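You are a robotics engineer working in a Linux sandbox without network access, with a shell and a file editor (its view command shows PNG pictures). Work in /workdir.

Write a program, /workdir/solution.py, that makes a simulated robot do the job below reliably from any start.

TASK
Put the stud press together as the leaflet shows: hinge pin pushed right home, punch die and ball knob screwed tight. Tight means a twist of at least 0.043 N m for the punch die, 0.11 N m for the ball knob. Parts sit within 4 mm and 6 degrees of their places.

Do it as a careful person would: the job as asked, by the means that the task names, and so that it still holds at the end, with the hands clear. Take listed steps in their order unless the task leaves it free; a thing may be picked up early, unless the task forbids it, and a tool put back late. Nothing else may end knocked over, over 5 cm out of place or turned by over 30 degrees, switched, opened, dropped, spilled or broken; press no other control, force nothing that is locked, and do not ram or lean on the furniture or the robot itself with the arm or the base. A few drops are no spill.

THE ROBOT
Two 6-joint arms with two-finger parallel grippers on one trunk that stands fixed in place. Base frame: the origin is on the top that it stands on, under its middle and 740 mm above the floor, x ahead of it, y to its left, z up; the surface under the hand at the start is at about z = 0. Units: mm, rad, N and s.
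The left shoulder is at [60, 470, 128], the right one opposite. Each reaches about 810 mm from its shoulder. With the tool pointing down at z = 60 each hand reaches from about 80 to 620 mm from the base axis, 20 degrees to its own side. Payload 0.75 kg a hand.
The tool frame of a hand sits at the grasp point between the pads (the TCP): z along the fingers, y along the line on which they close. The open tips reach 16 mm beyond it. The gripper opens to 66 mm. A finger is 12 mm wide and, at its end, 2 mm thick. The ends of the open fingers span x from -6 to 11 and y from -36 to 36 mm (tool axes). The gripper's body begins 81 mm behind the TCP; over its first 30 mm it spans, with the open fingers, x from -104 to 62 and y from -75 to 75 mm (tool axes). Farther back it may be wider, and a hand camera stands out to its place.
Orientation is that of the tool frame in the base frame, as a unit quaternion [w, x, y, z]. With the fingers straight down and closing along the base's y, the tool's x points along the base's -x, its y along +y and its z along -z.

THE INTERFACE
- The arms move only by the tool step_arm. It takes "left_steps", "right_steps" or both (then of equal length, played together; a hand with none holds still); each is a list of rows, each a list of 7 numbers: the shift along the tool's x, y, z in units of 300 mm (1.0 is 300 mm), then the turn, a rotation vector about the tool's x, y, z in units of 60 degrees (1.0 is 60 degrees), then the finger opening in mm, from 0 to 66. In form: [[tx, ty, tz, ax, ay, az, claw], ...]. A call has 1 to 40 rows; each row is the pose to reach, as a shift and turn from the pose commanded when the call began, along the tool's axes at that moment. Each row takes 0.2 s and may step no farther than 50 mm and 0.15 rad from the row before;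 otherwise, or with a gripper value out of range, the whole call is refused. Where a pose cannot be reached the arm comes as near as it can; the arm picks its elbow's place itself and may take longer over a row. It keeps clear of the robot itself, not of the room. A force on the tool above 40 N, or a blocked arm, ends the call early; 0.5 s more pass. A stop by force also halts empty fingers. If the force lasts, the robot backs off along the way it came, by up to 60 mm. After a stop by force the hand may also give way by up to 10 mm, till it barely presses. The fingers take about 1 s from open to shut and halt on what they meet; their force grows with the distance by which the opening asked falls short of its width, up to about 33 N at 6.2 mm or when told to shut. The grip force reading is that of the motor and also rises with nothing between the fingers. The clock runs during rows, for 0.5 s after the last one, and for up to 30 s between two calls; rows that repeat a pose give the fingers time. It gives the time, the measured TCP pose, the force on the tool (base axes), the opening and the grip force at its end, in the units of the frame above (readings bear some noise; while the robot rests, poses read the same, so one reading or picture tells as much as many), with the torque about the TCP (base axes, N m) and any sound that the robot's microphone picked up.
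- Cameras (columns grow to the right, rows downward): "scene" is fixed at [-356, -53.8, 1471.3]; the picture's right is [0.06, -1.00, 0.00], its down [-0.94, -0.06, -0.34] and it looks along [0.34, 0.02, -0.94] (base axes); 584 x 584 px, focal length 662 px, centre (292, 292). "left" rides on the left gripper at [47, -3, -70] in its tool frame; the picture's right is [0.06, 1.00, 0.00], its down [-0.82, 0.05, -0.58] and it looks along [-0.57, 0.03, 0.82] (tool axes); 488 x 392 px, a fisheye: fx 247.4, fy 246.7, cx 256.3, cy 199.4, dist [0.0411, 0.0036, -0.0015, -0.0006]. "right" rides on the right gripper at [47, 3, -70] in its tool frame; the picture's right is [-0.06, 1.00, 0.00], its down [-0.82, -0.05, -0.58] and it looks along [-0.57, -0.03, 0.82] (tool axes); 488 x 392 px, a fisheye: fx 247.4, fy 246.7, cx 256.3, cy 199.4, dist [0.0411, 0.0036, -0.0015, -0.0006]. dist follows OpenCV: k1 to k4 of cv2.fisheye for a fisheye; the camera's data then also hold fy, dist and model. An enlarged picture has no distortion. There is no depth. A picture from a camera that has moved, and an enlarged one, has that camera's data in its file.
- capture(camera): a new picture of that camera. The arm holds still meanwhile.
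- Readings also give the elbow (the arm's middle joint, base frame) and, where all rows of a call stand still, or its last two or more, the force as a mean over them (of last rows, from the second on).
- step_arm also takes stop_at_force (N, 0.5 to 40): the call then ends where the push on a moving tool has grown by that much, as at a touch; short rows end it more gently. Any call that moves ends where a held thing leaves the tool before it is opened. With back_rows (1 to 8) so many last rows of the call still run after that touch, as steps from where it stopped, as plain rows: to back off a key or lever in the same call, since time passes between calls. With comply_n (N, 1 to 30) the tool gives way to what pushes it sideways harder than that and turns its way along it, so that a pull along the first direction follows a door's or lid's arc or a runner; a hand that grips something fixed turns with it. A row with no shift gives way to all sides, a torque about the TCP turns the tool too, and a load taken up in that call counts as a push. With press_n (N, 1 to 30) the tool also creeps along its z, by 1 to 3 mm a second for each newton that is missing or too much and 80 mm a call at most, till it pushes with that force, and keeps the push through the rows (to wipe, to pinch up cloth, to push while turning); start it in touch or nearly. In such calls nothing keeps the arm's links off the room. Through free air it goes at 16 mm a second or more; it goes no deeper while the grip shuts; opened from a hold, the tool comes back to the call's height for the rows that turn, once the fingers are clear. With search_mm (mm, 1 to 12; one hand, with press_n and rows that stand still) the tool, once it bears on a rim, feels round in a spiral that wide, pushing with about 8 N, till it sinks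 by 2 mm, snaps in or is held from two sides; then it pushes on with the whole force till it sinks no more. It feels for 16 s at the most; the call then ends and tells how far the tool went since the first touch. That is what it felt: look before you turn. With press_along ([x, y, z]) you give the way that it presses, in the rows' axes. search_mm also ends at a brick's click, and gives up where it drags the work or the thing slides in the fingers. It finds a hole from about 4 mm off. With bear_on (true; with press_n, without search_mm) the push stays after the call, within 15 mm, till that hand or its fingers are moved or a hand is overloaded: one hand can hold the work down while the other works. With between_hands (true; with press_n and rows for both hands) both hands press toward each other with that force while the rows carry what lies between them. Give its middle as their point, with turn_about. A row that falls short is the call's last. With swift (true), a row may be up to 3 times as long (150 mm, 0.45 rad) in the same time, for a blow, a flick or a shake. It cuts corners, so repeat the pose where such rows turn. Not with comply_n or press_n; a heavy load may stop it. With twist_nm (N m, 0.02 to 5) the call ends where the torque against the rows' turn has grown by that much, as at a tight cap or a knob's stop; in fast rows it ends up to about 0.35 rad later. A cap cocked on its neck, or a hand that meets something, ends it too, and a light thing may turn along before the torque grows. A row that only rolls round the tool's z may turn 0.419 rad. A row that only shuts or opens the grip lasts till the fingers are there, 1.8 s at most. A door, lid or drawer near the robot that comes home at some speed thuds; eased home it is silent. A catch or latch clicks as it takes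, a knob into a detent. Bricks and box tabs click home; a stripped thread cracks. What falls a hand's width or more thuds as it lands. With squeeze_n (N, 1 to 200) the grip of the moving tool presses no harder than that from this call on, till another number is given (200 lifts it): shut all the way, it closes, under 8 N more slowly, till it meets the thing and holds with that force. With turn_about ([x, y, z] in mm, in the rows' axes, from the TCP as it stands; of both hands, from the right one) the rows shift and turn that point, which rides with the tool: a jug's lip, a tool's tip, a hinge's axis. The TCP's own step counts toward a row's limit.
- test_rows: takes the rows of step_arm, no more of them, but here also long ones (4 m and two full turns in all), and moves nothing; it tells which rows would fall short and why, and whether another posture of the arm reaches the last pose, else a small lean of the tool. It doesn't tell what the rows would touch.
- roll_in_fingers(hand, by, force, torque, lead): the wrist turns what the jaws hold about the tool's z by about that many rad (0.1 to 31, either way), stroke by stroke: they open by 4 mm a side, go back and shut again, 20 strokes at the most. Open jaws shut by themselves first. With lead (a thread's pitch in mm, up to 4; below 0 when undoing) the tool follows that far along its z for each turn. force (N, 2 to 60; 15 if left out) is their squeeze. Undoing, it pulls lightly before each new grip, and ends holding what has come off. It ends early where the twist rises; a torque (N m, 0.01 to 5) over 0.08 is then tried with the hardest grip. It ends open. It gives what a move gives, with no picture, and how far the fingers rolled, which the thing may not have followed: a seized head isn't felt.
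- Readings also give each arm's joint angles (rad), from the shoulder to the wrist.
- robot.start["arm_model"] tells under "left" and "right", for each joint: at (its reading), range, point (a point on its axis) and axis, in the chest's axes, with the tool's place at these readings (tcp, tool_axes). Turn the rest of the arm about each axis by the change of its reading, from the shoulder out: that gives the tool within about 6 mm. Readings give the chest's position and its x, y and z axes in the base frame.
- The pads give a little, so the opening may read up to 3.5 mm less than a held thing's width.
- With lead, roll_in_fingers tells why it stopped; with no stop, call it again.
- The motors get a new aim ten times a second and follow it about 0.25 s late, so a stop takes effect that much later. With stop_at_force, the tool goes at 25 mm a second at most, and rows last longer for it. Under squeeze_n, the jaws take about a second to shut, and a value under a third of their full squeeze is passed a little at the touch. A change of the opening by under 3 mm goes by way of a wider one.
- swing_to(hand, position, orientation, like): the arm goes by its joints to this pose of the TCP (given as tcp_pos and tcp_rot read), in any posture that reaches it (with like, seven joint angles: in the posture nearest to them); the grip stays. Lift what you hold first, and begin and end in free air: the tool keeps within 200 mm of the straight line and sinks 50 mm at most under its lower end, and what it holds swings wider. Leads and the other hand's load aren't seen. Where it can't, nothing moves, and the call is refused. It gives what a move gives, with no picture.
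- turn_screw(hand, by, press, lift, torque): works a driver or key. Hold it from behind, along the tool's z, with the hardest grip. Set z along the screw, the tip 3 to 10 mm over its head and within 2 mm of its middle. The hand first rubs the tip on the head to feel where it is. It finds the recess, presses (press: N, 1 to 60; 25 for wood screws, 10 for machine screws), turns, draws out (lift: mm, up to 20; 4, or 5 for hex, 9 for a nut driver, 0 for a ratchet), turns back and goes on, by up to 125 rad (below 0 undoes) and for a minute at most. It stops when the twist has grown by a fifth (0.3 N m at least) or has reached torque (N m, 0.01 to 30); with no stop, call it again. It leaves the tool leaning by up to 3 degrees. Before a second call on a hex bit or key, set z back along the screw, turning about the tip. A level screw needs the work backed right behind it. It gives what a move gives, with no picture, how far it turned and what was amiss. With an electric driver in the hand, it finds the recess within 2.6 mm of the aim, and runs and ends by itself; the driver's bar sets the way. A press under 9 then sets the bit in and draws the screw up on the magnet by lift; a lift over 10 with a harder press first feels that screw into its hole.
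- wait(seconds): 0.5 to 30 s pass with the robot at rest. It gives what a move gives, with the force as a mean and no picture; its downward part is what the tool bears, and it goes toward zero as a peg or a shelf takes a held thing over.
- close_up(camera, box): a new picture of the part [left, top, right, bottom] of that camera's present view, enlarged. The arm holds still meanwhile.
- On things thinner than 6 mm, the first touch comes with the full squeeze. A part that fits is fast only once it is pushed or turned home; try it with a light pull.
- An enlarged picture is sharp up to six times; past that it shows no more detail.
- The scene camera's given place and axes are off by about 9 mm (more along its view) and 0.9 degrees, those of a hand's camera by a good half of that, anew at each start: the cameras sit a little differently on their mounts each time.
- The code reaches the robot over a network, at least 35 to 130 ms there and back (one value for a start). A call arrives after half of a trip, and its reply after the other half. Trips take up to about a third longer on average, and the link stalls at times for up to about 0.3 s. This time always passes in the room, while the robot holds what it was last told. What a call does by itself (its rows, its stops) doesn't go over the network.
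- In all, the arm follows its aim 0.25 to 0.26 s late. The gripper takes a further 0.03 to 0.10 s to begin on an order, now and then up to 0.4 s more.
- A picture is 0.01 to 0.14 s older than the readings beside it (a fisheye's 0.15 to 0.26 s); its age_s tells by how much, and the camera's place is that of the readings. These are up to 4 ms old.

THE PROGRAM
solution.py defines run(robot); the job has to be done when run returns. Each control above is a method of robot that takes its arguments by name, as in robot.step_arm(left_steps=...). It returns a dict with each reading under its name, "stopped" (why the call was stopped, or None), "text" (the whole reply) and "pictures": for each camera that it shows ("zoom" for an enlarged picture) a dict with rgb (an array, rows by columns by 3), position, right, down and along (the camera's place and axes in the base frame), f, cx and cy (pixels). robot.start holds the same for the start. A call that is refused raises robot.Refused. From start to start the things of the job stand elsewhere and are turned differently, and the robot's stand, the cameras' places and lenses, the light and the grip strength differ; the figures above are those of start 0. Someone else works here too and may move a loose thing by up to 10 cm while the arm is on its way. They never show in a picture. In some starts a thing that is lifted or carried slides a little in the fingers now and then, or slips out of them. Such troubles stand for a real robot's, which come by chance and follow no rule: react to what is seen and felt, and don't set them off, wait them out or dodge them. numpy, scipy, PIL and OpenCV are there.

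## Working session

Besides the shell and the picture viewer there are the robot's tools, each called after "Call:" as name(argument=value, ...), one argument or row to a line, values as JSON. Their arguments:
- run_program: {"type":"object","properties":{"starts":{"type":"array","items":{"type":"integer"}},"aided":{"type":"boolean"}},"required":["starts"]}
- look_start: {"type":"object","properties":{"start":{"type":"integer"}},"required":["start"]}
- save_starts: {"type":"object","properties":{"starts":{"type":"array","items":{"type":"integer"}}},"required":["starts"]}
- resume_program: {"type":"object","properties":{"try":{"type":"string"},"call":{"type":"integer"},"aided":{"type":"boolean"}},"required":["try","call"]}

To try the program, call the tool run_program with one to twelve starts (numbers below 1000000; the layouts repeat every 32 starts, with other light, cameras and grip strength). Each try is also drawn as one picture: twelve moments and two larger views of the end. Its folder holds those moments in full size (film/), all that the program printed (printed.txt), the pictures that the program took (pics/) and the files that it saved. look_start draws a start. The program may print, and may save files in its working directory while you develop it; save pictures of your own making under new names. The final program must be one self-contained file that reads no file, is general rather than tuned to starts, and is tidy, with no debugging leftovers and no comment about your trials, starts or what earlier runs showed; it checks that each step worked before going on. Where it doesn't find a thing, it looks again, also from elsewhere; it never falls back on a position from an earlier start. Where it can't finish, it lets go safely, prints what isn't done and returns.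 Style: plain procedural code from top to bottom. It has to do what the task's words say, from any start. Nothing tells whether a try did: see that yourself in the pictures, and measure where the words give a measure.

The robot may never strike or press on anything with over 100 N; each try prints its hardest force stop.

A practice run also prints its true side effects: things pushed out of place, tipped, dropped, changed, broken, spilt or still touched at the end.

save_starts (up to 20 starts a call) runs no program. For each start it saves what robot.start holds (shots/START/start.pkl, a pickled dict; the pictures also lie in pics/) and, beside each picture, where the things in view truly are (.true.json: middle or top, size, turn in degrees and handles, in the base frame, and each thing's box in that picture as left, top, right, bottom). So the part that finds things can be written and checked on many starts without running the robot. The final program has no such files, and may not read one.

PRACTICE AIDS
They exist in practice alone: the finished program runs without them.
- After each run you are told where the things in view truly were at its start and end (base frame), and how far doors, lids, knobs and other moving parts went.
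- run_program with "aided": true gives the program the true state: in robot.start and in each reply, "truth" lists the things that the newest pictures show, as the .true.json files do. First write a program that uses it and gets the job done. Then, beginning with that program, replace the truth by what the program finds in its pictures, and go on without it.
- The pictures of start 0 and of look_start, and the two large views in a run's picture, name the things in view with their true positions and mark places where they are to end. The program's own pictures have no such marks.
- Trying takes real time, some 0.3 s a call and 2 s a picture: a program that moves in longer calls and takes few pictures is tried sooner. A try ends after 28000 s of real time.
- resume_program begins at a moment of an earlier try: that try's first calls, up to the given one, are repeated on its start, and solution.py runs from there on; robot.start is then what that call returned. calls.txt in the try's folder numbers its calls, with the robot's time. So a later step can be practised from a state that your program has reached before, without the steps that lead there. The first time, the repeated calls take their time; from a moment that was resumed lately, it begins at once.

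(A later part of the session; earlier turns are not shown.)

```bash
cd /workdir && cat src/k_fetch.py
```

```text
# ---------------------------------------------------------------- fetching the parts

def off_place(name, T):
    """How far a part at T is from its place: sideways, along its way there, and in tilt."""
    T = inv(place_of(name)) @ T
    if name == "lever":
        return norm(T[[0, 2], 3]), T[1, 3], norm(rotvec(T))
    return norm(T[:2, 3]), T[2, 3], np.arccos(np.clip(T[2, 2], -1, 1))


def in_place(name, short=2.5):
    """Tells whether a part was last seen at its place, or at most so far short of it."""
    aside, gap, tilt = off_place(name, world[name]) if name in world else (np.inf,) * 3
    return aside < {"spring": 4, "pin": 4, "knob": 7}.get(name, 2.5) and -3 < gap < short and tilt < 5 * DEG


def inspect(name, T):
    """Looks closely for a part at its place or on its way in near T. Notes its pose, and tells whether it was there."""
    place, hand = place_of(name), PARTS[name].hand
    park(other(hand))
    views = two_views(hand, name, place, 25, {"spring": (35, 55), "punch": (5, 30)}.get(name, (15, 60)))
    anchors, gap = anchored(views, anchor_for(name)), np.clip(off_place(name, T)[1], 0, 40)
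    span, gap, tilt = (8, max(gap, 9), 0.002) if name == "knob" else (4, gap, 0.03)
    doubt, shifts = np.diag([2.5] * 3 + [tilt] * 3) ** 2, grid(span, 1.3, place, range(-3, 4))
    fits = [home_in(name, views, [place @ drawn_back(name, start)], shifts, doubt, *anchors)
            for start in np.arange(0, gap + 4, 6)]
    T, share = max(fits, key=lambda fit: fit[1])
    if share > min(SURE[name], 0.5):
        world[name] = T
    return share > min(SURE[name], 0.5)


def locate(name):
    """Makes sure where a part is, and searches for it if it has gone."""
    T = world[name] if name in world else mislaid[name]
    aside, gap, _ = off_place(name, T)
    if aside < 20 and -15 < gap < max(PARTS[name].gaps) + 15 and inspect(name, T):
        return
    edges = MODELS[name]["edges"]
    resting_there = np.min(distance_to(obstacles([name], False), apply(T, edges[:, :3]), 30) - edges[:, 12]) < 7
    if not (resting_there and any(look_closely(name, T) for _ in range(2))):
        forget(name)
        seek(nearer_hand(T[:3, 3]), [name], T[:3, 3] * (1, 1, 0), anyhow=True)


def free_spots(name, hand, avoid):
    """Spots on the table with room round them, within reach of this hand and of the part's own."""
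    spots = np.stack(np.meshgrid(np.arange(0, 400, 15), np.arange(-400, 400, 15), 10.0), -1).reshape(-1, 3)
    room = distance_to(obstacles([name, "table"]), spots, 200)
    if len(avoid):
        room = np.minimum(room, norm(spots[:, None] - avoid[::7]).min(1))
    room -= min(MODELS[name]["radius"], 90)
    cost = 30 * ramp(room, 70, 0) ** 2
    for side in (hand, PARTS[name].hand):
        far = norm(spots[:, :2] - SHOULDER[side][:2])
        cost += 30 * ramp(far, 420, 680) ** 2 + 20 * ramp(far, 290, 150)
    chosen = []
    for i in np.argsort(cost):
        if room[i] > 15 and len(chosen) < 4 and all(norm(spots[i] - spots[k]) > 70 for k in chosen):
            chosen.append(i)
    return spots[chosen] * (1, 1, 0), cost[chosen]


def stations(name, hand, avoid=()):
    """Poses in which a part can be put down, and how hard it is to take it from each for its place."""
    yaws = turn(EZ, np.arange(0, 360, 45) * DEG)
    if name == "knob":
        rests = [(np.eye(4), 0)] + [(T @ turn(EY, tilt * DEG), tilt) for tilt in (20, 45, 90) for T in yaws[::2]]
        rests = [(moved(T, z=16), price) for T, price in rests]
    elif name in ("lever", "pin"):
        rests = [(T @ rest, 0) for rest in RESTS[name][0][:1] + FALLEN[name][:1] for T in yaws]
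    else:
        rests = [(T @ FALLEN[name][0], 10) for T in yaws] + [(RESTS[name][0][0], 0)] * (name != "cup")
    found = [(moved(T, *spot_), price + 0.3 * cost) for spot_, cost in zip(*free_spots(name, hand, avoid)) for T, price in rests]
    if name == "punch" and "ram" in mounted:
        found.append((world["ram"] @ shift(0, 0, 95.8) @ RESTS[name][0][0], -5))
    part = PARTS[name]
    usual = [grasp for grasp in part.fitting if grasp.opening == part.fitting[0].opening][::-2][:4]
    taking = [min(rate_grasp(part.hand, name, T, grasp)[0] for grasp in usual) for T, _ in found]
    return np.array([T for T, _ in found]), np.array([price for _, price in found]) + np.minimum(taking, 90)


def rate_stations(hand, name, grip, opening, places, prices):
    """The tool poses that put a part, held so, down at one of the stations, and the cost of each."""
    solids = surroundings(hand, [name, other(hand)])
    for count, rise in ((14, 0), (14, 3.5), (14, 7), (60, 3.5)):
        best = np.argsort(prices)[:count]
        tools = moved(places[best, None] @ spins_of(name) @ inv(grip), z=rise).reshape(-1, 4, 4)
        ways = np.stack([tools, moved(tools, z=25), back(tools, 40)], 1)
        cost = rate_poses(hand, ways, solids, opening, want=8, need=-1.5)
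        if np.isfinite(cost).any():
            break
    return tools, cost + 5 * rise + np.repeat(prices[best], len(spins_of(name)))


def put_down(hand, places, prices):
    """Sets the held part down at the best of the stations."""
    arm = arms[hand]
    tools, cost = rate_stations(hand, arm.held, arm.grip, arm.wide, places, prices)
    tool = tools[go_to_best(hand, moved(tools, z=25), cost)]
    arm.way_out = moved(tool, z=25)
    slide(hand, moved(tool, z=8), 6)
    settle(hand, moved(tool, z=8), 1.2, 3)
    if tool[2, 3] > 150:
        gauge(hand, [zoom(hand, held_pose(hand)[:3, 3] - 20 * EZ, 45)], 0.005)
        tool = moved(tool_pose(hand), *(places[np.argmax(places[:, 2, 3])] - held_pose(hand))[:3, 3])
        settle(hand, moved(tool, z=5), 1.0, 3)
    slide(hand, moved(tool, z=-1.5), 2)
    let_go(hand)


def lift(hand):
    """Lifts the held part clear; a pin that sticks in the frame is drawn out along its axis."""
    sticks = arms[hand].held == "pin" and off_place("pin", held_pose(hand))[0] < 5
    slide(hand, moved(tool_pose(hand), *32 * (place_of("pin")[:3, 2] if sticks else EZ)), 5)


def restage(name, avoid=()):
    """Shifts a part to where it is easier to take, out of the way of the points to avoid. Tells whether it could."""
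    T, plans = world[name], []
    for hand in HANDS:
        picks = [(*rate_grasp(hand, name, T, grasp), grasp) for grasp in PARTS[name].shifting]
        picks = sorted([pick for pick in picks if np.isfinite(pick[0])], key=lambda pick: pick[0])[:12]
        if picks:
            places, prices = stations(name, hand, avoid)
            for cost, tool, grasp in picks:
                cost += rate_stations(hand, name, inv(grasp.pose), grasp.opening, places, prices)[1].min()
                plans.append((cost + link.dice.uniform(0, 3), hand, tool, grasp, places, prices))
    cost, hand, tool, grasp, places, prices = min(plans, key=lambda plan_: plan_[0], default=[np.inf] * 6)
    if np.isfinite(cost):
        park(other(hand))
        take(hand, name, tool, grasp)
        lift(hand)
        put_down(hand, places, prices)
        locate(name)
    return np.isfinite(cost)


def make_room(name, avoid=np.zeros((0, 3))):
    """Shifts the nearest loose neighbour of a part that the fingers cannot get at."""
    T = world[name]
    for apart, neighbour in sorted((norm((world[near] - T)[:2, 3]), near) for near in LOOSE
                                   if near in world and near not in mounted + [name]):
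        if apart < 160:
            locate(neighbour)
            if restage(neighbour, np.vstack([avoid, T[:3, 3] * (1, 1, 0) + grid(90, 6)])):
                return
    raise Setback(f"there is no way to take the {name}")


def stage(name):
    """Sees to it that a part, just located, lies where it can be taken for its place. Returns tool pose and grasp."""
    for limit in (42, 55, np.inf, np.inf):
        cost, tool, grasp = choose_grasp(name, world[name])
        if cost < limit:
            return tool, grasp
        if not restage(name):
            if np.isfinite(cost):
                return tool, grasp
            make_room(name)
    raise Setback(f"the {name} could not be laid ready")


def fetch(name):
    """Takes up a part that has just been located, so that it can be put in its place. Tells in which hand."""
    hand = PARTS[name].hand
    tool, grasp = stage(name)
    park(other(hand))
    take(hand, name, tool, grasp)
    lift(hand)
    return hand


def clear_hands():
    """Backs both hands out of the work, puts down what they hold and parks them."""
    for hand, arm in arms.items():
        if not arm.held:
            set_fingers(hand, max(arm.opening, arm.wide))
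        withdraw(hand)
    for hand in sorted(HANDS, key=lambda side: bool(arms[side].held)):
        if arms[hand].held:
            places, prices = stations(arms[hand].held, hand)
            origin = arms[hand].origin
            if off_place(arms[hand].held, origin)[0] > 25:
                places, prices = np.array([origin, *places]), np.append(prices.min(initial=50) - 1, prices)
            put_down(hand, places, prices)
        park(hand)
```

```bash
cd /workdir && cat src/l_steps.py
```

```text
# ---------------------------------------------------------------- putting the parts in

# Where a tip is tried, in turn, round the spot at which the hole seems to be: along the fingers, and across them.
DITHER = [(0, 0), (0, 0), (1, 0), (-1, 0), (0, 0.7), (0, -0.7), (2, 0), (-2, 0), (1, 1), (-1, -1), (1, -1), (-1, 1)]

# The sides, in the frame's axes, from which the knob is watched onto its stud.
KNOB_SIDES = unit([(-0.2, 0.95, 0.25), (-0.5, 0.1, 0.85)])


def tool_for(hand, place, gap=0.0):
    """The tool pose that has the held round part at its place, drawn back along its axis by the gap."""
    T = aimed(place[:3, 2], held_pose(hand)[:3, 0], place[:3, 3])
    return T @ shift(0, 0, gap) @ inv(arms[hand].grip)


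def gap_left(hand):
    """How far the held part still has to go."""
    return off_place(arms[hand].held, held_pose(hand))[1]


def bring(hand, gap):
    """Carries the held part to a gap before its place, spun so that the hand has room for the rest of the way.

    With the knob, the wrist arrives wound back, ready to screw.
    """
    arm = arms[hand]
    tools, cost = rate_place(hand, arm.held, arm.grip, arm.width, (gap, *PARTS[arm.held].gaps))
    if arm.held == "knob":
        cost += 5 * np.abs(rough_joints(hand, tools[:, 0])[:, 5] + 2.4)
    arm.way_out = tools[go_to_best(hand, tools[:, 0], cost), 0]


def hover(hand, place, gap, within=0.5):
    """Holds the round part a gap before its place, right on the axis."""
    settle(hand, tool_for(hand, place, gap), within, 5, 1 - 0.7 * np.abs(place[:3, 2]), arms[hand].grip)


def post_watch(hand, mouth, elevations):
    """Puts the other hand's camera where it sees the held part go in at the mouth, across this hand's line of sight."""
    points = mouth + np.outer([2, 6, 12, 20], place_of(arms[hand].held)[:3, 2])
    go_and_see(other(hand), points, (130, 190), elevations, [arms[hand].held], [dict(hand=hand, q=arms[hand].q)], 80)


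def watch_knob(side):
    """Puts the left hand's camera where it sees the stud from this side."""
    points = apply(place_of("knob"), np.outer([-30, -12, -4, 4, 12], EZ))
    go_and_see("left", points, (140, 200), (5, 70), ["knob", "lever"], side=world["frame"][:3, :3] @ side)


def pictures_of(hand, sight):
    """Enlarged pictures of the ball `sight`, from the cameras that show best how the held part goes in."""
    if arms[hand].held != "knob":
        return [zoom(side, *sight) for side in ([hand] if arms[hand].held == "pin" else HANDS)]
    first = zoom("left", *sight)
    watch_knob(KNOB_SIDES[np.argmin(KNOB_SIDES @ ((camera_pose(first)[:3, 3] - sight[0]) @ world["frame"][:3, :3]))])
    return [first, zoom("left", *sight)]


def line_up(hand, gap, sight):
    """Holds the round part a gap before its place, as the cameras see it. Returns the place to aim at.

    While the ram is above the spring, it is aimed at the spring's middle.
    """
    arm = arms[hand]
    for _ in range(3):
        views, place = pictures_of(hand, sight), place_of(arm.held)
        anchors = gauge(hand, views)
        if arm.held == "ram" and gap > 85:
            place[:2, 3] = follow_spring(views, anchors)
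        miss = offset(held_pose(hand), tool_for(hand, place, gap) @ arm.grip)
        hover(hand, place, gap)
        if norm(np.cross(miss[:3], place[:3, 2])) < 2.5 and norm(miss[3:]) < 0.04:
            break
    return place


def follow_spring(views, anchors):
    """Where the spring's middle stands now."""
    doubt = np.diag([3, 3, 0.3, 0.003, 0.003, 0.01]) ** 2
    world["spring"], share = home_in("spring", views, [world["spring"]], grid(5, 0.8), doubt, *anchors)
    if share < 0.3 or off_place("spring", world["spring"])[0] > 7:
        forget("spring")
        raise Setback("the spring has left its place")
    return world["spring"][:2, 3]


def gap_seen(hand, sight):
    """How far the held part still has to go, as the cameras see it, where the thing that it goes on may give way."""
    arm = arms[hand]
    grips = arm.grip, arm.sure_grip
    gauge(hand, pictures_of(hand, sight))
    gap = gap_left(hand)
    arm.grip, arm.sure_grip = grips
    return gap


def thread_in(hand, mouth, depth, sight):
    """Gets the held part's tip into the hole that it meets at the gap `mouth`, trying until it goes in."""
    name = arms[hand].held
    for x, y in DITHER:
        place = line_up(hand, mouth + 4, sight)
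        if x or y:
            sideways = aimed(place[:3, 2], tool_pose(hand)[:3, 2])[:3, :2]
            place = moved(place, *sideways @ (1.5 * x if name == "pin" else x, y))
            hover(hand, place, mouth + 4)
        slide(hand, tool_for(hand, place, mouth - depth), 2)
        if gap_left(hand) < mouth - 2.2 and (name != "knob" or gap_seen(hand, sight) < mouth - 1.8):
            return
        slide(hand, moved(tool_pose(hand), *(mouth + 5 - gap_left(hand)) * place[:3, 2]), 2.5, lean=True)
    raise Setback(f"the {name} does not go in")


def feed(hand, gaps):
    """Moves the held part on along its axis, and makes sure that it follows."""
    for gap in gaps:
        slide(hand, tool_for(hand, place_of(arms[hand].held), gap), 2.5)
        if gap_left(hand) > gap + 5:
            raise Setback(f"the {arms[hand].held} sticks")


def confirm(name, short=2.5):
    """Looks whether a part that was let go sits at its place."""
    locate(name)
    if not in_place(name, short):
        raise Setback(f"the {name} does not sit right")


def screw_home(hand, start, squeeze, twist, lead, plenty):
    """Turns what is between the fingers clockwise, stroke by stroke from the tool pose `start`, until it is tight.

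    It is tight when it has met the twist again and again, or when it has been given more turn (`plenty`, in rad)
    than its thread can take and slips between the pads. The hand follows by `lead` mm a turn.
    """
    arm, firm = arms[hand], 0
    holding, arm.held, arm.way_out = arm.held, None, back(start, 40)
    for _ in range(24):
        if not holding:
            roll(hand, rough_joints(hand, start)[5] - arm.q[5])
            settle(hand, start, 1.0, 3)
            set_fingers(hand, 0, lean=True, squeeze_n=squeeze)
        if arm.gap < arm.wide - 24:
            raise Setback("there is nothing to turn between the fingers")
        before, holding = arm.q[5], False
        met = "torque" in (roll(hand, 2.7 - before, 0.1, twist_nm=twist)["stopped"] or "")
        turned = arm.q[5] - before
        open_up(hand)
        firm, plenty = (firm + 1 + (turned < 0.9)) * met, plenty - turned
        if firm >= 4 or plenty < 0:
            return
        start = back(start, -lead * turned / (2 * np.pi))
    raise Setback("the thread does not come tight")


def fit_cup():
    hand, mouth = fetch("cup"), apply(world["frame"], ANVIL_TOP * EZ)
    bring(hand, 24)
    post_watch(hand, mouth, (5, 35))
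    thread_in(hand, 15, 6, (mouth + 8 * EZ, 38))
    feed(hand, (4, -0.5))
    let_go(hand)
    confirm("cup")


def fit_spring():
    hand, mouth = fetch("spring"), place_of("spring")[:3, 3]
    bring(hand, 18)
    post_watch(hand, mouth, (35, 55))
    line_up(hand, 6, (mouth + 12 * EZ, 40))
    slide(hand, tool_for(hand, place_of("spring"), -1.5), 2.5)
    let_go(hand)
    confirm("spring")


def fit_ram():
    hand, seat = fetch("ram"), place_of("spring")[:3, 3]
    bring(hand, 108)
    post_watch(hand, seat + 30 * EZ, (28, 48))
    thread_in(hand, 87.7, 4.5, (seat + 44 * EZ, 50))
    slide(hand, moved(tool_pose(hand), z=68 - gap_left(hand)), 2)
    slide(hand, tool_for(hand, place_of("ram"), 64), 2)
    thread_in(hand, 57.7, 4.5, (seat + 20 * EZ, 50))
    feed(hand, (44, 30, 15, 0))
    let_go(hand)
    note_frame(world["frame"])
    confirm("ram")


def ram_lift(hand):
    """How far the ram stands above its place, as the hand over it sees it."""
    T = place_of("ram")
    view = zoom(hand, apply(T, (0, 0, 80)), 45)
    doubt = np.diag([0.5, 0.5, 4, 0.004, 0.004, 0.03]) ** 2
    seen, _ = home_in("ram", [view], [T], np.outer(np.arange(-2, 13, 0.8), EZ), doubt, *anchored([view], "frame"))
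    return seen[2, 3] - T[2, 3]


def fit_punch():
    """One hand holds the punch die up into the ram; the other turns the ram down onto it."""
    place, engaged = place_of("punch"), in_place("punch", 6)
    if engaged:
        hand = PARTS["punch"].hand
        take(hand, "punch", *stage("punch"))
    else:
        hand = fetch("punch")
        bring(hand, 16)
        post_watch(hand, place[:3, 3] - 8.5 * EZ, (5, 35))
        line_up(hand, 13, (place[:3, 3] - 14 * EZ, 38))
    turner = other(hand)
    tools = world["ram"] @ SPINS @ back(across(92, 0), 6)
    cost = rate_poses(turner, approach(tools), surroundings(turner, ["ram"]), 40, want=8, need=0.5)
    tool, _ = last_look(turner, "ram", tools[np.argmin(cost + np.abs(rough_joints(turner, tools)[:, 5]))], 40)
    if not engaged:
        slide(hand, tool_for(hand, place, 4), 2)
        hover(hand, place, 4)
        for radius in (1.2, 2, 2.8, 3.6, None):
            if ram_lift(turner) < 2.5:
                break
            if radius is None:
                raise Setback("the punch does not go in")
            circle(hand, tool_for(hand, place, 4), EZ, radius)
    slide(hand, moved(tool_pose(hand), z=gap_left(hand) + 1), 2)
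    arms[turner].wide, arms[turner].way_out = 40, back(tool, 45)
    reach_in(turner, moved(tool, z=2))
    arms[hand].held, arms[hand].way_out = None, back(tool_pose(hand), 40)
    world["punch"] = place
    start = moved(tool, z=2) @ turn(EZ, -2.6 - arms[turner].q[5])
    screw_home(turner, start, 200, 0.12, 0, 30)
    withdraw(turner)
    let_go(hand)
    confirm("punch", 0.8)


def watch_lever(side, elevations):
    """A picture from the left hand, from this side, of the held lever's eye and of the hinge."""
    hinge = apply(world["frame"], HINGE)
    if side is not None:
        points = apply(world["frame"], HINGE + [[0, 0, 15], [0, 0, 25], [20, 0, 25], [-14, 0, 8]])
        go_and_see("left", points, (140, 200), elevations, ["lever"], side=world["frame"][:3, :3] @ side)
    return zoom("left", [hinge + 10 * EZ, apply(held_pose("right"), (85, 0, 0))], 30)


def slot_lever(hand, place):
    """Gets the held lever's eye down between the cheeks, dipping it by a turn of the wrist."""
    arm = arms[hand]
    bring(hand, 50)
    slide(hand, moved(place, z=28) @ inv(arm.grip), 8)
    settle(hand, moved(place, z=27) @ inv(arm.grip), 1.5, 3, pivot=arm.grip)
    gauge(hand, [watch_lever(EY, (5, 35)), watch_lever((-0.8, 0, 0.6), (20, 60))])
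    for aside in (0, 0, 0.4, -0.4, 0, 0.8, -0.8, 0.2, -0.2, 1.2, -1.2):
        above = moved(place @ shift(0, 0, aside), z=27) @ inv(arm.grip)
        settle(hand, above, 0.3, 6, 0.15 + 0.85 * np.abs(place[:3, 2]), arm.grip)
        tool = tool_pose(hand)
        dip = -12.5 / np.cross(tool[:3, 2], (held_pose(hand) - tool)[:3, 3])[2]
        roll(hand, dip, 0.03)
        if held_pose(hand)[2, 3] < place[2, 3] + 18.5 and abs(arm.torque @ tool[:3, 2]) < 0.3:
            slide(hand, moved(place, z=1) @ inv(arm.grip), 2, pivot=arm.grip)
            if gap_left(hand) < 6:
                return
            slide(hand, above, 3, lean=True, pivot=arm.grip)
        else:
            roll(hand, -dip, 0.05)
        gauge(hand, [watch_lever(None, None)])
    raise Setback("the lever does not go between the cheeks")


def work_pin_in(hand):
    """Pushes the held pin on, too lightly to tip the frame, and twists it to and fro so that it does not bind."""
    place, beat, goal = place_of("pin"), np.arange(1, 33), arms[hand].goal
    twists = place @ turn(EZ, 0.14 * np.sin(beat * np.pi / 4)) @ inv(place)
    aims = [pushing(hand, tool, -4 * place[:3, 2], tool[:3, 3]) for tool in twists @ tool_for(hand, place, gap_left(hand) - 2)]
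    drive(hand, goal + (aims - goal) * np.minimum(beat / 4, 1)[:, None], lean=True)


def run_pin_through(holder, pinner, place):
    """Works the pin through the lever's eye and the far cheek. Where it stalls, the eye is led round in a circle."""
    for radius in (1.5, 1.5, 1.5, 2.5, 2.5, 3.5, 3.5, 4.5, 2.5, 2.5):
        gap = gap_left(pinner)
        if gap > 5:
            work_pin_in(pinner)
        if gap < 12:
            return
        if gap_left(pinner) > gap - 2:
            circle(holder, place @ inv(arms[holder].grip), place[:3, 2], radius)
    raise Setback("the pin does not go through the lever")


def fit_lever():
    """One hand holds the lever between the cheeks; the other runs the hinge pin through them."""
    locate("pin")
    pin_tool, pin_grasp = stage("pin")
    holder, pinner = fetch("lever"), PARTS["pin"].hand
    place, hinge = place_of("lever") @ turn(EZ, 2 * DEG), apply(world["frame"], HINGE)
    slot_lever(holder, place)
    take(pinner, "pin", pin_tool, pin_grasp)
    lift(pinner)
    for side in (EY, None, None):
        gauge(holder, [watch_lever(side, (0, 25))])
        miss = norm((held_pose(holder) - place)[:3, 3] @ place[:3, :2])
        settle(holder, place @ inv(arms[holder].grip), 0.6, 5, pivot=arms[holder].grip)
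        if miss < 1.5:
            break
    bring(pinner, 55)
    thread_in(pinner, 38.6, 9, (hinge + 28 * place_of("pin")[:3, 2], 48))
    run_pin_through(holder, pinner, place)
    let_go(pinner)
    let_go(holder)
    confirm("lever")


def fit_pin():
    """Pushes the hinge pin right home with the shut fingertips."""
    hand, place = PARTS["pin"].hand, place_of("pin")
    for push in (8, 11, 14, None):
        if in_place("pin", 0.8):
            return
        if push is None or not in_place("pin", 26):
            raise Setback("the pin is not home")
        tools = (place @ shift(0, 0, 56.2) @ SPINS[:, None] @ across(0, [0, 15, -15]) @ shift(0, 0, -16)).reshape(-1, 4, 4)
        ways = np.stack([moved(tools, *gap * place[:3, 2]) for gap in (35, 0)], 1)
        cost = rate_poses(hand, ways, surroundings(hand, ["pin"]), 0, want=10, need=0)
        arms[hand].way_out, tool = ways[go_to_best(hand, ways[:, 0], cost, opening=0)]
        near = moved(tool, *(off_place("pin", world["pin"])[1] + 6) * place[:3, 2])
        slide(hand, near, 6)
        settle(hand, near, 1.0, 3)
        slide(hand, moved(tool, *-push * place[:3, 2]), 2)
        withdraw(hand)
        world["pin"] = place
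        locate("pin")


def show_hole(hand):
    """Shows the held knob to the other hand's camera and notes where its hole is. Tells how far that is off the tool's axis."""
    arm, watcher = arms[hand], other(hand)
    poses = aimed(unit((0.2, 1, 0.35)), -EZ, (300, -130, 340)) @ SPINS
    go_to_best(hand, poses, rate_poses(hand, poses[:, None], surroundings(hand), load=load_of(hand)))
    T = held_pose(hand)
    go_and_see(watcher, [T[:3, 3] + 16 * tool_pose(hand)[:3, 2]], (130, 170), (5, 40), ["knob"], side=tool_pose(hand)[:3, 2])
    view = zoom(watcher, T[:3, 3], 32)
    shifts = grid(10, 1, facing(camera_pose(view), T[:3, 3]))
    seen, _ = home_in("knob", [view], [T], shifts, np.diag([4, 4, 4, 0.002, 0.002, 0.002]) ** 2, slack=0.1)
    hole = find_hole(view, seen[:3, 3], tool_pose(hand)[:3, 1])
    hole = tool_pose(hand)[:3, 1] if hole is None else hole
    arm.grip = arm.sure_grip = inv(tool_pose(hand)) @ aimed(-hole, T[:3, 0], T[:3, 3])
    return angle_between(hole, tool_pose(hand)[:3, 2])


def knob_stroke(hand, point):
    """The tool pose, at this point and along the stud, from which a long stroke starts with the fingers level."""
    tools = aimed(-place_of("knob")[:3, 2], np.array([EZ, -EZ]), point)
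    wrist = rough_joints(hand, tools)[:, 5]
    return tools[np.argmin(np.where(wrist > -2.9, wrist, np.inf))]


def fit_knob():
    hand, place = PARTS["knob"].hand, place_of("knob")
    if in_place("knob", 10):
        park(other(hand))
        start, _ = last_look(hand, "knob", knob_stroke(hand, world["knob"][:3, 3] + 3 * place[:3, 2]), 46)
        arms[hand].wide, arms[hand].way_out = 46, back(start, 45)
        reach_in(hand, start)
    else:
        fetch("knob")
        if show_hole(hand) > 9 * DEG:
            raise Setback("the knob's hole points aside")
        bring(hand, 40)
        slide(hand, tool_for(hand, place, 21), 5)
        watch_knob(KNOB_SIDES[0])
        thread_in(hand, 11.3, 8, (apply(place, (0, 0, -2)), 45))
        arms[hand].wide, world["knob"] = 46, place
        start = knob_stroke(hand, tool_for(hand, place, 6.5)[:3, 3])
    screw_home(hand, start, PARTS["knob"].squeeze, 0.14, 1.0, 56)
    withdraw(hand)
    confirm("knob", 4)


# ---------------------------------------------------------------- the job

STEPS = {"cup": fit_cup, "spring": fit_spring, "ram": fit_ram, "punch": fit_punch, "lever": fit_lever, "pin": fit_pin,
         "knob": fit_knob}
SIDES = {"left": (["die tray", "cup", "spring", "ram", "punch", "pin"], (150, 230, 0)),
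         "right": (["lever tray", "lever", "knob"], (130, -210, 0))}


def look_round():
    """Finds the frame, learns the arms' errors from it, and finds all the other things."""
    if "leaflet" not in world:
        park("right")
        find_frame("left")
        for hand in HANDS:
            study_frame(hand, 6)
            park(hand)
        find_leaflet()
    for hand, (names, centre) in SIDES.items():
        names = [name for name in names if name not in world and (name not in mislaid or "tray" in name)]
        if names:
            seek(hand, names, np.array(centre))


def assemble():
    """Does whatever is left of the job."""
    look_round()
    if not mounted:
        set_frame()
    for name, step in STEPS.items():
        if name not in mounted:
            locate(name)
            if name in ("punch", "knob") or not in_place(name, 0.8 if name == "pin" else 2.5):
                step()
            mounted.append(name)
            note_frame(world["frame"])
    mounted.remove("pin")
    locate("pin")
    fit_pin()
    mounted.append("pin")


def run(robot):
    link.robot = robot
    take_readings(robot.start)
    for hand in HANDS:
        as_view(hand, robot.start["pictures"][hand])
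    finish(robot)


def finish(robot):
    for attempt in range(16):
        try:
            if attempt:
                clear_hands()
                if "leaflet" in world:
                    refind_frame("left", world["frame"])
            assemble()
            clear_hands()
            print("The stud press is put together.")
            return
        except (Setback, robot.Refused) as trouble:
            print("Setback:", trouble)
    try:
        clear_hands()
    except (Setback, robot.Refused) as trouble:
        print("Setback:", trouble)
    print("Not done:", ", ".join(name for name in STEPS if name not in mounted))
```

```bash
cd /workdir && cat dev/ed.py && cat dev/core.py && cat dev/all.py && cat dev/build.py && grep -n "wrap\|def " dev/harness.py | head -80
```

```text
def sub(f,a,b,n=1):
    f='/workdir/'+f; s=open(f).read(); assert s.count(a)>=1,(f,a); open(f,'w').write(s.replace(a,b) if n==0 else s.replace(a,b,n))
def cut(f,a,b,new):
    f='/workdir/'+f; s=open(f).read(); i=s.index(a); j=s.index(b,i+1) if b else len(s); open(f,'w').write(s[:i]+new+s[j:])
def add(f,t): open('/workdir/'+f,'a').write(t)
import glob,pickle,sys,time,os,json
for _f in sorted(glob.glob('/workdir/src/[a-z]_*.py')): exec(compile(open(_f).read(),_f,'exec'))
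exec(open('/workdir/dev/tools.py').read())
def load(run,n=None,state=True):
    if n is None: return [load(run,int(f[-8:-4]),False) for f in sorted(glob.glob(f'/workdir/runs/{run}/views/*.pkl'))]
    v=pickle.load(open(f'/workdir/runs/{run}/views/{n:04d}.pkl','rb')); v['raw']=v['rgb']; v['rgb']=balanced(v['rgb'],list(v['arms'][v['hand']].get('greens',[])))
    if state: setstate(v)
    return v
def setstate(v):
    for h in HANDS: vars(arms[h]).update(v['arms'][h])
    world.clear(); world.update(v['world'])
def setcp(run,tag):
    d=pickle.load(open(f'/workdir/runs/{run}/cp_{tag}.pkl','rb'))
    for h in HANDS: vars(arms[h]).update(d['arms'][h])
    world.clear(); world.update(d['world']); vars(survey).update(d['survey']); mounted[:]=d.get('mounted',[])
    if 'job' in globals(): vars(job).update(d['job'])
    if int(run[:3])<=15:
        for g in survey.sightings: g['pose']=g['pose']@shift(0,0,-1.8)
        adjust()
    return d
def tframe(v): t=v['truth']['frame']; return standing(*t['centre'][:2],0,(t['yaw']-90)*DEG)@inv(FRAME_MIDDLE)
def label(im,t): cv2.putText(im,str(t),(4,16),0,0.55,(0,255,255),2); return im
def logged(run):
    V={v['n']:v for v in load(run)}; out={}
    for l in open(f'/workdir/runs/{run}/log.txt'):
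        w=l.split()
        if len(w)>3 and w[3]=='sweep': out.setdefault(w[2],[]).append(V[int(w[0][1:])])
        if len(w)>3 and w[2]=='close': out.setdefault(w[3],[]).append(V[int(w[0][1:])])
    return out
def pic(v,sc=1,t=''): return label(cv2.resize(np.clip(v['rgb'],0,255).astype(np.uint8)[...,::-1].copy(),None,fx=sc,fy=sc,interpolation=cv2.INTER_AREA),t)
def run(robot): whole(robot)
import glob,sys
s=''.join(open(f).read() for f in sorted(glob.glob('/workdir/src/[a-z]_*.py')))
if len(sys.argv)>1: s+=''.join(open(f'/workdir/dev/{n}.py').read() for n in ['tools','harness']+sys.argv[1:])
compile(s,'solution.py','exec'); open('/workdir/solution.py','w').write(s); print(len(s.split('\n')),'lines')
4:def fm(x):
12:def log(*a):
15:def _note(r):
19:def extra(r): return [l for l in r['text'].split('\n') if l and not l.strip().startswith(('stops so far','left_','right_','chest','t:','left joints','right joints'))]
21:    def __init__(s,r): s.r=r; s.start=r.start; s.Refused=r.Refused; _note(r.start)
22:    def __getattr__(s,k):
23:        def f(**kw):
34:def chain(): return '>'.join(f.name for f in traceback.extract_stack() if f.name in globals() and f.name not in('run','finish','assemble','chain','g'))
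37:def _sb(s,m):
42:def as_view(hand,picture):
47:def checkpoint(tag,**more):
49:def restore(path):
54:def st(h,tag='',ref=None):
57:def true_frame():
59:def start(robot,cp=None):
69:def report(h):
71:def tr(n):
74:def rel(*names):
77:def held(h):
81:def traced(name,after=lambda r,*a,**k: r,enter=False):
83:    def g(*a,**k):
92:def where(n):
114:def checkpointed(name,tag):
116:    def g(*a,**k):
120:def look_round():
125:def note_frame(T):
129:def home_in(name,views,guesses,shifts,doubt,cameras=None,slack=1.0):
137:def settle(hand,target,within=0.8,tries=6,weights=(1,1,1),pivot=np.eye(4)):
141:def whole(robot,cp=None):
```

```bash
cd /workdir && cat dev/harness.py; cat src/d_image.py | sed -n 90,200p; ls runs | tail -15
```

```text
import sys,traceback
DEV=SimpleNamespace(n=0,t=0,truth={},last=None,t0=time.time(),depth=0,cps=0)
def fm(x):
    if isinstance(x,(float,np.floating)): return round(float(x),2)
    if isinstance(x,np.ndarray): return x.round(1).tolist() if x.size<8 else 'at'+str(x[:3,3].round(1).tolist()) if x.shape==(4,4) else f'<{x.shape}>'
    if isinstance(x,(list,tuple)): return [fm(y) for y in x] if len(x)<14 else '<list>'
    if isinstance(x,dict): return '<d>'
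    if isinstance(x,SimpleNamespace): return '<g>'
    if isinstance(x,np.bool_): return bool(x)
    return x
def log(*a):
    with open('log.txt','a') as f: print(f'[{DEV.n} {DEV.t:.0f}s]'+' '*DEV.depth,*[fm(x) for x in a],file=f)
NAMES={'stud press frame':'frame','cup die':'cup','return spring':'spring','press lever':'lever','hinge pin':'pin','punch die':'punch','ball knob':'knob','stud press leaflet':'leaflet'}
def _note(r):
    for t in r.get('truth') or []: DEV.truth[NAMES.get(t['name'],t['name'])]=t
    if 't' in r: DEV.t=r['t']
    DEV.last=r
def extra(r): return [l for l in r['text'].split('\n') if l and not l.strip().startswith(('stops so far','left_','right_','chest','t:','left joints','right joints'))]
class Proxy:
    def __init__(s,r): s.r=r; s.start=r.start; s.Refused=r.Refused; _note(r.start)
    def __getattr__(s,k):
        def f(**kw):
            if DEV.t>DEV.max_t: raise Abort('out of time')
            DEV.n+=1
            try: r=getattr(s.r,k)(**kw)
            except s.Refused as e: log('REFUSED',k,e,chain()); raise
            _note(r)
            if 'left_tcp_pos' in r:
                with open('moves.pkl','ab') as f: pickle.dump((DEV.n,k,kw,{a:b for a,b in r.items() if a not in('pictures','truth','text')}),f)
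            if k not in('capture','close_up') and (extra(r) or r.get('stopped')): log('   >',k,str({a:b for a,b in kw.items() if 'steps' not in a}),r.get('stopped'),str([x for x in extra(r) if not r.get('stopped') or r['stopped'][:30] not in x]))
            return r
        return f
def chain(): return '>'.join(f.name for f in traceback.extract_stack() if f.name in globals() and f.name not in('run','finish','assemble','chain','g'))
class Abort(BaseException): pass
DEV.max_setbacks=6; DEV.max_t=3000; DEV.setbacks=0
def _sb(s,m):
    Exception.__init__(s,m); log('!!! SETBACK',m,chain()); DEV.setbacks+=1
    if DEV.setbacks>=DEV.max_setbacks: raise Abort('too many setbacks')
Setback.__init__=_sb
_as_view=as_view
def as_view(hand,picture):
    v=_as_view(hand,picture); v['n']=DEV.n
    os.makedirs('views',exist_ok=True)
    pickle.dump(dict(v,rgb=picture['rgb'],truth=dict(DEV.truth),world=dict(world),arms={h:dict(vars(a)) for h,a in arms.items()}),open(f'views/{DEV.n:04d}.pkl','wb'))
    return v
def checkpoint(tag,**more):
    pickle.dump(dict(n=DEV.n,arms={h:vars(a) for h,a in arms.items()},world=world,survey=vars(survey),truth=DEV.truth,more=more,mounted=list(mounted),mislaid=mislaid),open(f'cp_{tag}.pkl','wb')); log('CHECKPOINT',tag,'call',DEV.n,'real',round(time.time()-DEV.t0),'cpu',round(time.process_time()))
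def restore(path):
    d=pickle.load(open(path,'rb')); DEV.n=d['n']; DEV.truth=d['truth']
    for h in HANDS: vars(arms[h]).update(d['arms'][h])
    world.clear(); world.update(d['world']); vars(survey).update(d['survey']); mounted[:]=d.get('mounted',[]); mislaid.update(d.get('mislaid',{}))
    return d['more']
def st(h,tag='',ref=None):
    a=arms[h]; T=tool_pose(h); F=world['frame']
    log(tag,h[0],'tcp(frame)',apply(inv(F),T[:3,3]).round(1),'lag',(offset(T,tool_pose(h,a.goal))*[1,1,1,57,57,57]).round(1),'F',(a.force@F[:3,:3]).round(1),'T',(a.torque@F[:3,:3]).round(2),'gap',a.gap,a.squeeze)
def true_frame():
    t=DEV.truth['frame']; return standing(*t['centre'][:2],0,(t['yaw']-90)*DEG)@inv(FRAME_MIDDLE)
def start(robot,cp=None):
    link.robot=Proxy(robot)
    if 'left_tcp_pos' in robot.start: take_readings(robot.start)
    S=pickle.load(open(os.path.dirname(cp)+'/lens.pkl','rb')) if cp else {h:{k:v for k,v in robot.start['pictures'][h].items() if k!='rgb'} for h in HANDS}
    DEV.lens=S; pickle.dump(S,open('lens.pkl','wb'))
    if cp:
        m=restore(cp)
        if "left_tcp_pos" in robot.start: take_readings(robot.start)
        return m
    for h in HANDS: as_view(h,robot.start['pictures'][h])
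def report(h):
    log(h,'offs',(arms[h].errors[JOINT_LINKS]*57.3).round(2),'mount',(arms[h].errors[-6:]*[1,1,1,57,57,57]).round(1),'frame err',(offset(true_frame(),world['frame'])[[0,1,5]]*[1,1,57]).round(1) if 'frame' in DEV.truth else '',str([(round(float(s['share']),2),round(float(s['misfit']),1)) for s in survey.sightings if s['hand']==h]))
def tr(n):
    if n not in DEV.truth or 'frame' not in DEV.truth: return ''
    t=DEV.truth[n]; return f"TRUE {t['centre']} in frame {apply(inv(true_frame()),t['centre']).round(1).tolist()} yaw {t['yaw']} tilt {t['tilt']}"
def rel(*names):
    link.robot.capture(camera='scene')
    for n in names: log('   ',n,tr(n))
def held(h):
    a=arms[h]
    if not a.held: return ''
    o=off_place(a.held,held_pose(h)); return f"{a.held} aside {o[0]:.1f} gap {o[1]:.1f} tilt {o[2]/DEG:.1f} lag {(offset(tool_pose(h),tool_pose(h,a.goal))[:3]@world['frame'][:3,:3]).round(1)} fingers {a.gap}"
def traced(name,after=lambda r,*a,**k: r,enter=False):
    f=globals()[name]
    def g(*a,**k):
        if enter: log('>>',name,*[x for x in a if not isinstance(x,(np.ndarray,SimpleNamespace)) or getattr(x,'size',99)<4]); DEV.depth+=1
        try: r=f(*a,**k)
        finally: DEV.depth-=enter
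        if after: log(name,after(r,*a,**k))
        return r
    globals()[name]=g
    for k_,v in STEPS.items():
        if v is f: STEPS[k_]=g
def where(n):
    if n not in world: return None
    o=off_place(n,world[n]) if n in PLACES else (99,0,0)
    return (apply(world[n],MODELS[n]['middle']),'z',world[n][:3,2].round(2).tolist(),f'aside {o[0]:.1f} gap {o[1]:.1f} tilt {o[2]/DEG:.1f}' if o[0]<25 else '',tr(n))
traced('spot',lambda r,n,*a,**k:str((n,[(round(float(x[1]),2),round(float(x[2]),2),apply(x[3],MODELS[n]['middle']).round().tolist()) for x in r[:2]])))
traced('look_closely',lambda r,n,*a:(n,r,where(n)))
traced('inspect',lambda r,n,*a:(n,r,where(n)))
traced('still_there',lambda r,n,*a:(n,r))
traced('search_frame',lambda r,*a:(r,round(float(survey.sightings[-1]['share']),2) if r else '',(world['frame']@PIVOT)[:2,3] if r else '',azimuth(world['frame'][:3,0])/DEG if r else ''))
traced('choose_grasp',lambda r,n,T:(n,r[0],(r[2].price,r[2].opening,'tool z',r[1][:3,2]) if r[2] else ''))
traced('plan_frame',lambda r:(r[0],r[1]/DEG,r[2]))
traced('take',lambda r,h,*a:(arms[h].gap,arms[h].squeeze),True)
traced('gauge',lambda r,h,*a,**k:held(h))
traced('hover',lambda r,h,*a,**k:held(h))
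traced('feed',lambda r,h,*a,**k:held(h))
traced('work_pin_in',lambda r,h,*a,**k:held(h))
traced('thread_in',lambda r,h,*a,**k:held(h),True)
traced('slot_lever',lambda r,h,*a,**k:held(h),True)
traced('roll',lambda r,h,a,*b,**k:(h,a,'q5',arms[h].q[5],'T',float(arms[h].torque@tool_pose(h)[:3,2]),'gap',arms[h].gap,arms[h].squeeze,'tcp',apply(inv(world['frame']),tool_pose(h)[:3,3])))
traced('gap_seen'); traced('ram_lift'); traced('show_hole',lambda r,h:r/DEG); traced('circle',lambda r,h,t,a,rad:(h,rad))
traced('find_hole',lambda r,*a:None if r is None else r.round(2).tolist())
for _n in 'make_room seek set_frame drag_frame turn_frame restage put_down locate screw_home clear_hands let_go bring fit_cup fit_spring fit_ram fit_punch fit_lever fit_pin fit_knob'.split(): traced(_n,None,True)
def checkpointed(name,tag):
    f=globals()[name]
    def g(*a,**k):
        r=f(*a,**k); DEV.cps+=1; checkpoint(tag(*a)); return r
    globals()[name]=g
_look_round=look_round
def look_round():
    first='leaflet' not in world; _look_round()
    if first: report('left'); report('right'); checkpoint('seen')
checkpointed('set_frame',lambda:'frame')
_note_frame=note_frame
def note_frame(T):
    _note_frame(T)
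    if sys._getframe(1).f_code.co_name=='assemble': checkpoint(mounted[-1])
_home_in=home_in
def home_in(name,views,guesses,shifts,doubt,cameras=None,slack=1.0):
    T,sh=_home_in(name,views,guesses,shifts,doubt,cameras,slack)
    if len(views)<=2:
        log('     fit',name,[v['n'] for v in views],round(float(sh),2),'moved',(offset(guesses[0],T)*[1,1,1,57,57,57]).round(1))
        os.makedirs('fits',exist_ok=True)
        for v,c in zip(views,cameras or [camera_pose(v) for v in views]): cv2.imwrite(f'fits/{v["n"]:04d}_{name}.jpg',draw(v,c,[(MODELS[name],T)],1,scr=screens(v,[name])))
    return T,sh
_settle=settle
def settle(hand,target,within=0.8,tries=6,weights=(1,1,1),pivot=np.eye(4)):
    n=DEV.n; m0=offset(tool_pose(hand)@pivot,target@pivot); r=_settle(hand,target,within,tries,weights,pivot); m=offset(tool_pose(hand)@pivot,target@pivot)
    with open('settle.txt','a') as f: print(n,hand[0],within,tries,DEV.n-n,r,round(norm(m0[:3]*weights),1),round(norm(m[:3]*weights),1),arms[hand].drag.round(2),file=f)
    return r
def whole(robot,cp=None):
    start(robot,cp)
    try: finish(robot)
    except Abort as e: log('ABORT',str(e)); print('ABORT',e); DEV.max_t=1e9
    except Exception: log(traceback.format_exc()); print(traceback.format_exc()[-300:])
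    log('END',mounted,'real',round(time.time()-DEV.t0),'cpu',round(time.process_time())); rel(*PLACES)


def shiny(c):
    return ramp(c[..., 1], 100, 150) * ramp(c[..., 2] / (c[..., 0] + 1), 0.45, 0.7) * ramp(c[..., 0] / (c[..., 1] + 1), 0.8, 0.9)


def find_edges(view, uv, normal, reach, tint):
    """Looks along each normal for an edge: its distance in pixels and how sure it is.

    With a tint, the edge must lead from that colour to another; else any contrast will do.
    """
    steps = np.arange(-reach - 3, reach + 3.1, 0.5)
    along = np.stack([-normal[:, 1], normal[:, 0]], 1)[:, None]
    line = uv[:, None] + steps[:, None] * normal[:, None]
    sides = [sample(view["rgb"], line + k * along) for k in (-1.2, 0, 1.2)]
    colour = sum(sides) / 3
    slope = norm(colour[:, 7:-5] - colour[:, 5:-7])
    askew = norm(sides[0] - sides[2])[:, 6:-6] / 2.4
    level = colour.mean(2)[:, 6:-6] + 30
    score = ramp(slope / level, 0.015, 0.2) * ramp(askew / (slope + 1e-3), 0.9, 0.4)
    if tint:
        share = tint(colour)
        score = np.sqrt(score) * np.maximum(share[:, 2:-10] - share[:, 10:-2], 0)
    peak = (slope >= np.roll(slope, 1, 1)) & (slope > np.roll(slope, -1, 1))
    peak[:, [0, -1]] = False
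    score = score * peak * in_picture(view, line[:, 6:-6])
    steps, rows = steps[6:-6], np.arange(len(uv))
    strength = slope / (slope.max(1, keepdims=True) + 1e-6)
    best = np.argmax(score * (0.5 + strength) * np.exp(-0.7 * (steps / reach) ** 2), 1).clip(1, len(steps) - 2)
    a, b, c = slope[rows, best - 1], slope[rows, best], slope[rows, best + 1]
    return steps[best] + 0.25 * np.clip((a - c) / np.minimum(a - 2 * b + c, -1e-6), -1, 1), score[rows, best]


def edge_terms(view, camera, model, T, reach, screens=()):
    """How the model at T misses the picture's edges: pixels, their rate per nudge of T, sureness."""
    eye = camera[:3, 3]
    points, along, out = contour(model, apply(inv(T), eye))
    points, along, out = apply(T, points), along @ T[:3, :3].T, out @ T[:3, :3].T
    back = inv(camera)
    uv = project(view, apply(back, points))
    keep = in_picture(view, uv) & (ray_depth(screens, eye, points) > 0.99)
    points, along, out, uv = points[keep], along[keep], out[keep], uv[keep]
    if not len(points):
        return np.zeros(0), np.zeros((0, 6)), np.zeros(0), uv
    run = project(view, apply(back, points + 0.1 * along)) - uv
    step = (project(view, apply(back, points + 0.1 * out)) - uv) / 0.1
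    normal = unit(np.stack([-run[:, 1], run[:, 0]], 1))
    gain = np.sum(normal * step, 1)
    normal *= np.sign(gain)[:, None]
    miss, sure = find_edges(view, uv, normal, reach, model.get("tint"))
    rate = np.abs(gain)[:, None] * np.hstack([out, np.cross(points - T[:3, 3], out)])
    return miss, rate, sure, uv + normal * miss[:, None]


def pixels_per_mm(view, camera, point):
    return view["lens"]["f"] / norm(point - camera[:3, 3])


def fit_edges(views, cameras, screens, model, T, doubt, reaches, slack=0.01, guess=None):
    """Moves the model from T onto the edges in the views; `doubt` is the covariance of the guess (T by default).

    Edges are sought within each of the `reaches` (mm) in turn; each camera may be off by its `slack` (mm).
    Returns the pose, the information that the edges gave and the share of the outline found.
    """
    count, guess = len(views), T if guess is None else guess
    belief = np.diag(np.append(np.zeros(6), np.repeat(np.ones(count) / slack, 3) ** 2))
    belief[:6, :6] = np.linalg.inv(doubt)
    own = np.zeros((count, 3))
    for reach in reaches:
        rows = []
        for k, (view, camera) in enumerate(zip(views, cameras)):
            scale = pixels_per_mm(view, camera, apply(T, model["middle"]))
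            pixels = int(np.clip(reach * scale, 2, 24) + 0.5)
            miss, rate, sure, _ = edge_terms(view, camera, model, shift(*own[k]) @ T, pixels, screens[k])
            noise = max(0.5, pixels / 6, 0.12 * scale)
            rate = np.hstack([rate, np.kron(np.eye(count)[k], rate[:, :3])])
            trust = sure * min(1.0, 40 / max(1, sure.sum()))
            rows.append(np.column_stack([miss / noise, sure, trust, rate / noise]))
        rows = np.vstack(rows)
        miss, sure, trust, rate = *rows.T[:3], rows[:, 3:]
        pull, step = belief @ np.append(offset(T, guess), -own), np.zeros(len(belief))
        for width in (2.5, 1.5, 1.0, 1.0):
            weight = trust / (1 + ((miss - rate @ step) / width) ** 2) ** 1.5
            known = (rate * weight[:, None]).T @ rate + belief
            step = np.linalg.solve(known, rate.T @ (weight * miss) + pull)
        T, own = nudge(T, step[:6]), own + step[6:].reshape(-1, 3)
    gained = known[:6, :6] - belief[:6, :6] - known[:6, 6:] @ np.linalg.solve(known[6:, 6:], known[6:, :6])
    found = (sure > 0.15) & (np.abs(miss - rate @ step) < 2.4)
    return T, gained, found.sum() / max(len(miss), 12)


def edge_layers(rgb, spread, heed=1.0):
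    """For twelve directions of the normal, how clear an edge lies within `spread` pixels."""
    level = np.log(rgb + 25)
    gx, gy = cv2.Sobel(level, -1, 1, 0, scale=0.125), cv2.Sobel(level, -1, 0, 1, scale=0.125)
    c, s = (gx * gx - gy * gy) @ np.ones(3, np.float32), (gx * gy) @ np.full(3, 2, np.float32)
    power = np.hypot(c, s) + 1e-6
    strength = heed * np.sqrt(ramp(np.sqrt(power), 0.02, 0.16)) / power ** 3
    disc = cv2.getStructuringElement(cv2.MORPH_ELLIPSE, (2 * spread + 1,) * 2)
    layers = []
    for x, y, _ in heading(np.arange(12) * np.pi / 6).tolist():
        agreeing = np.maximum(c * x + s * y, 0)
        layer = cv2.dilate(strength * agreeing * agreeing * agreeing, disc)
        layers.append(cv2.blur(layer, (spread // 2 * 2 + 1,) * 2))
    return np.array(layers) - 0.7 * np.mean(layers, 0)


def layer_of(normal):
    return np.round(azimuth(normal) * 12 / np.pi).astype(int) % 12
047_start8
047_start9
048_start4
049_start1
049_start10
049_start11
049_start12
049_start13
049_start15
049_start2
049_start4
049_start6
049_start7
049_start8
049_start9
```

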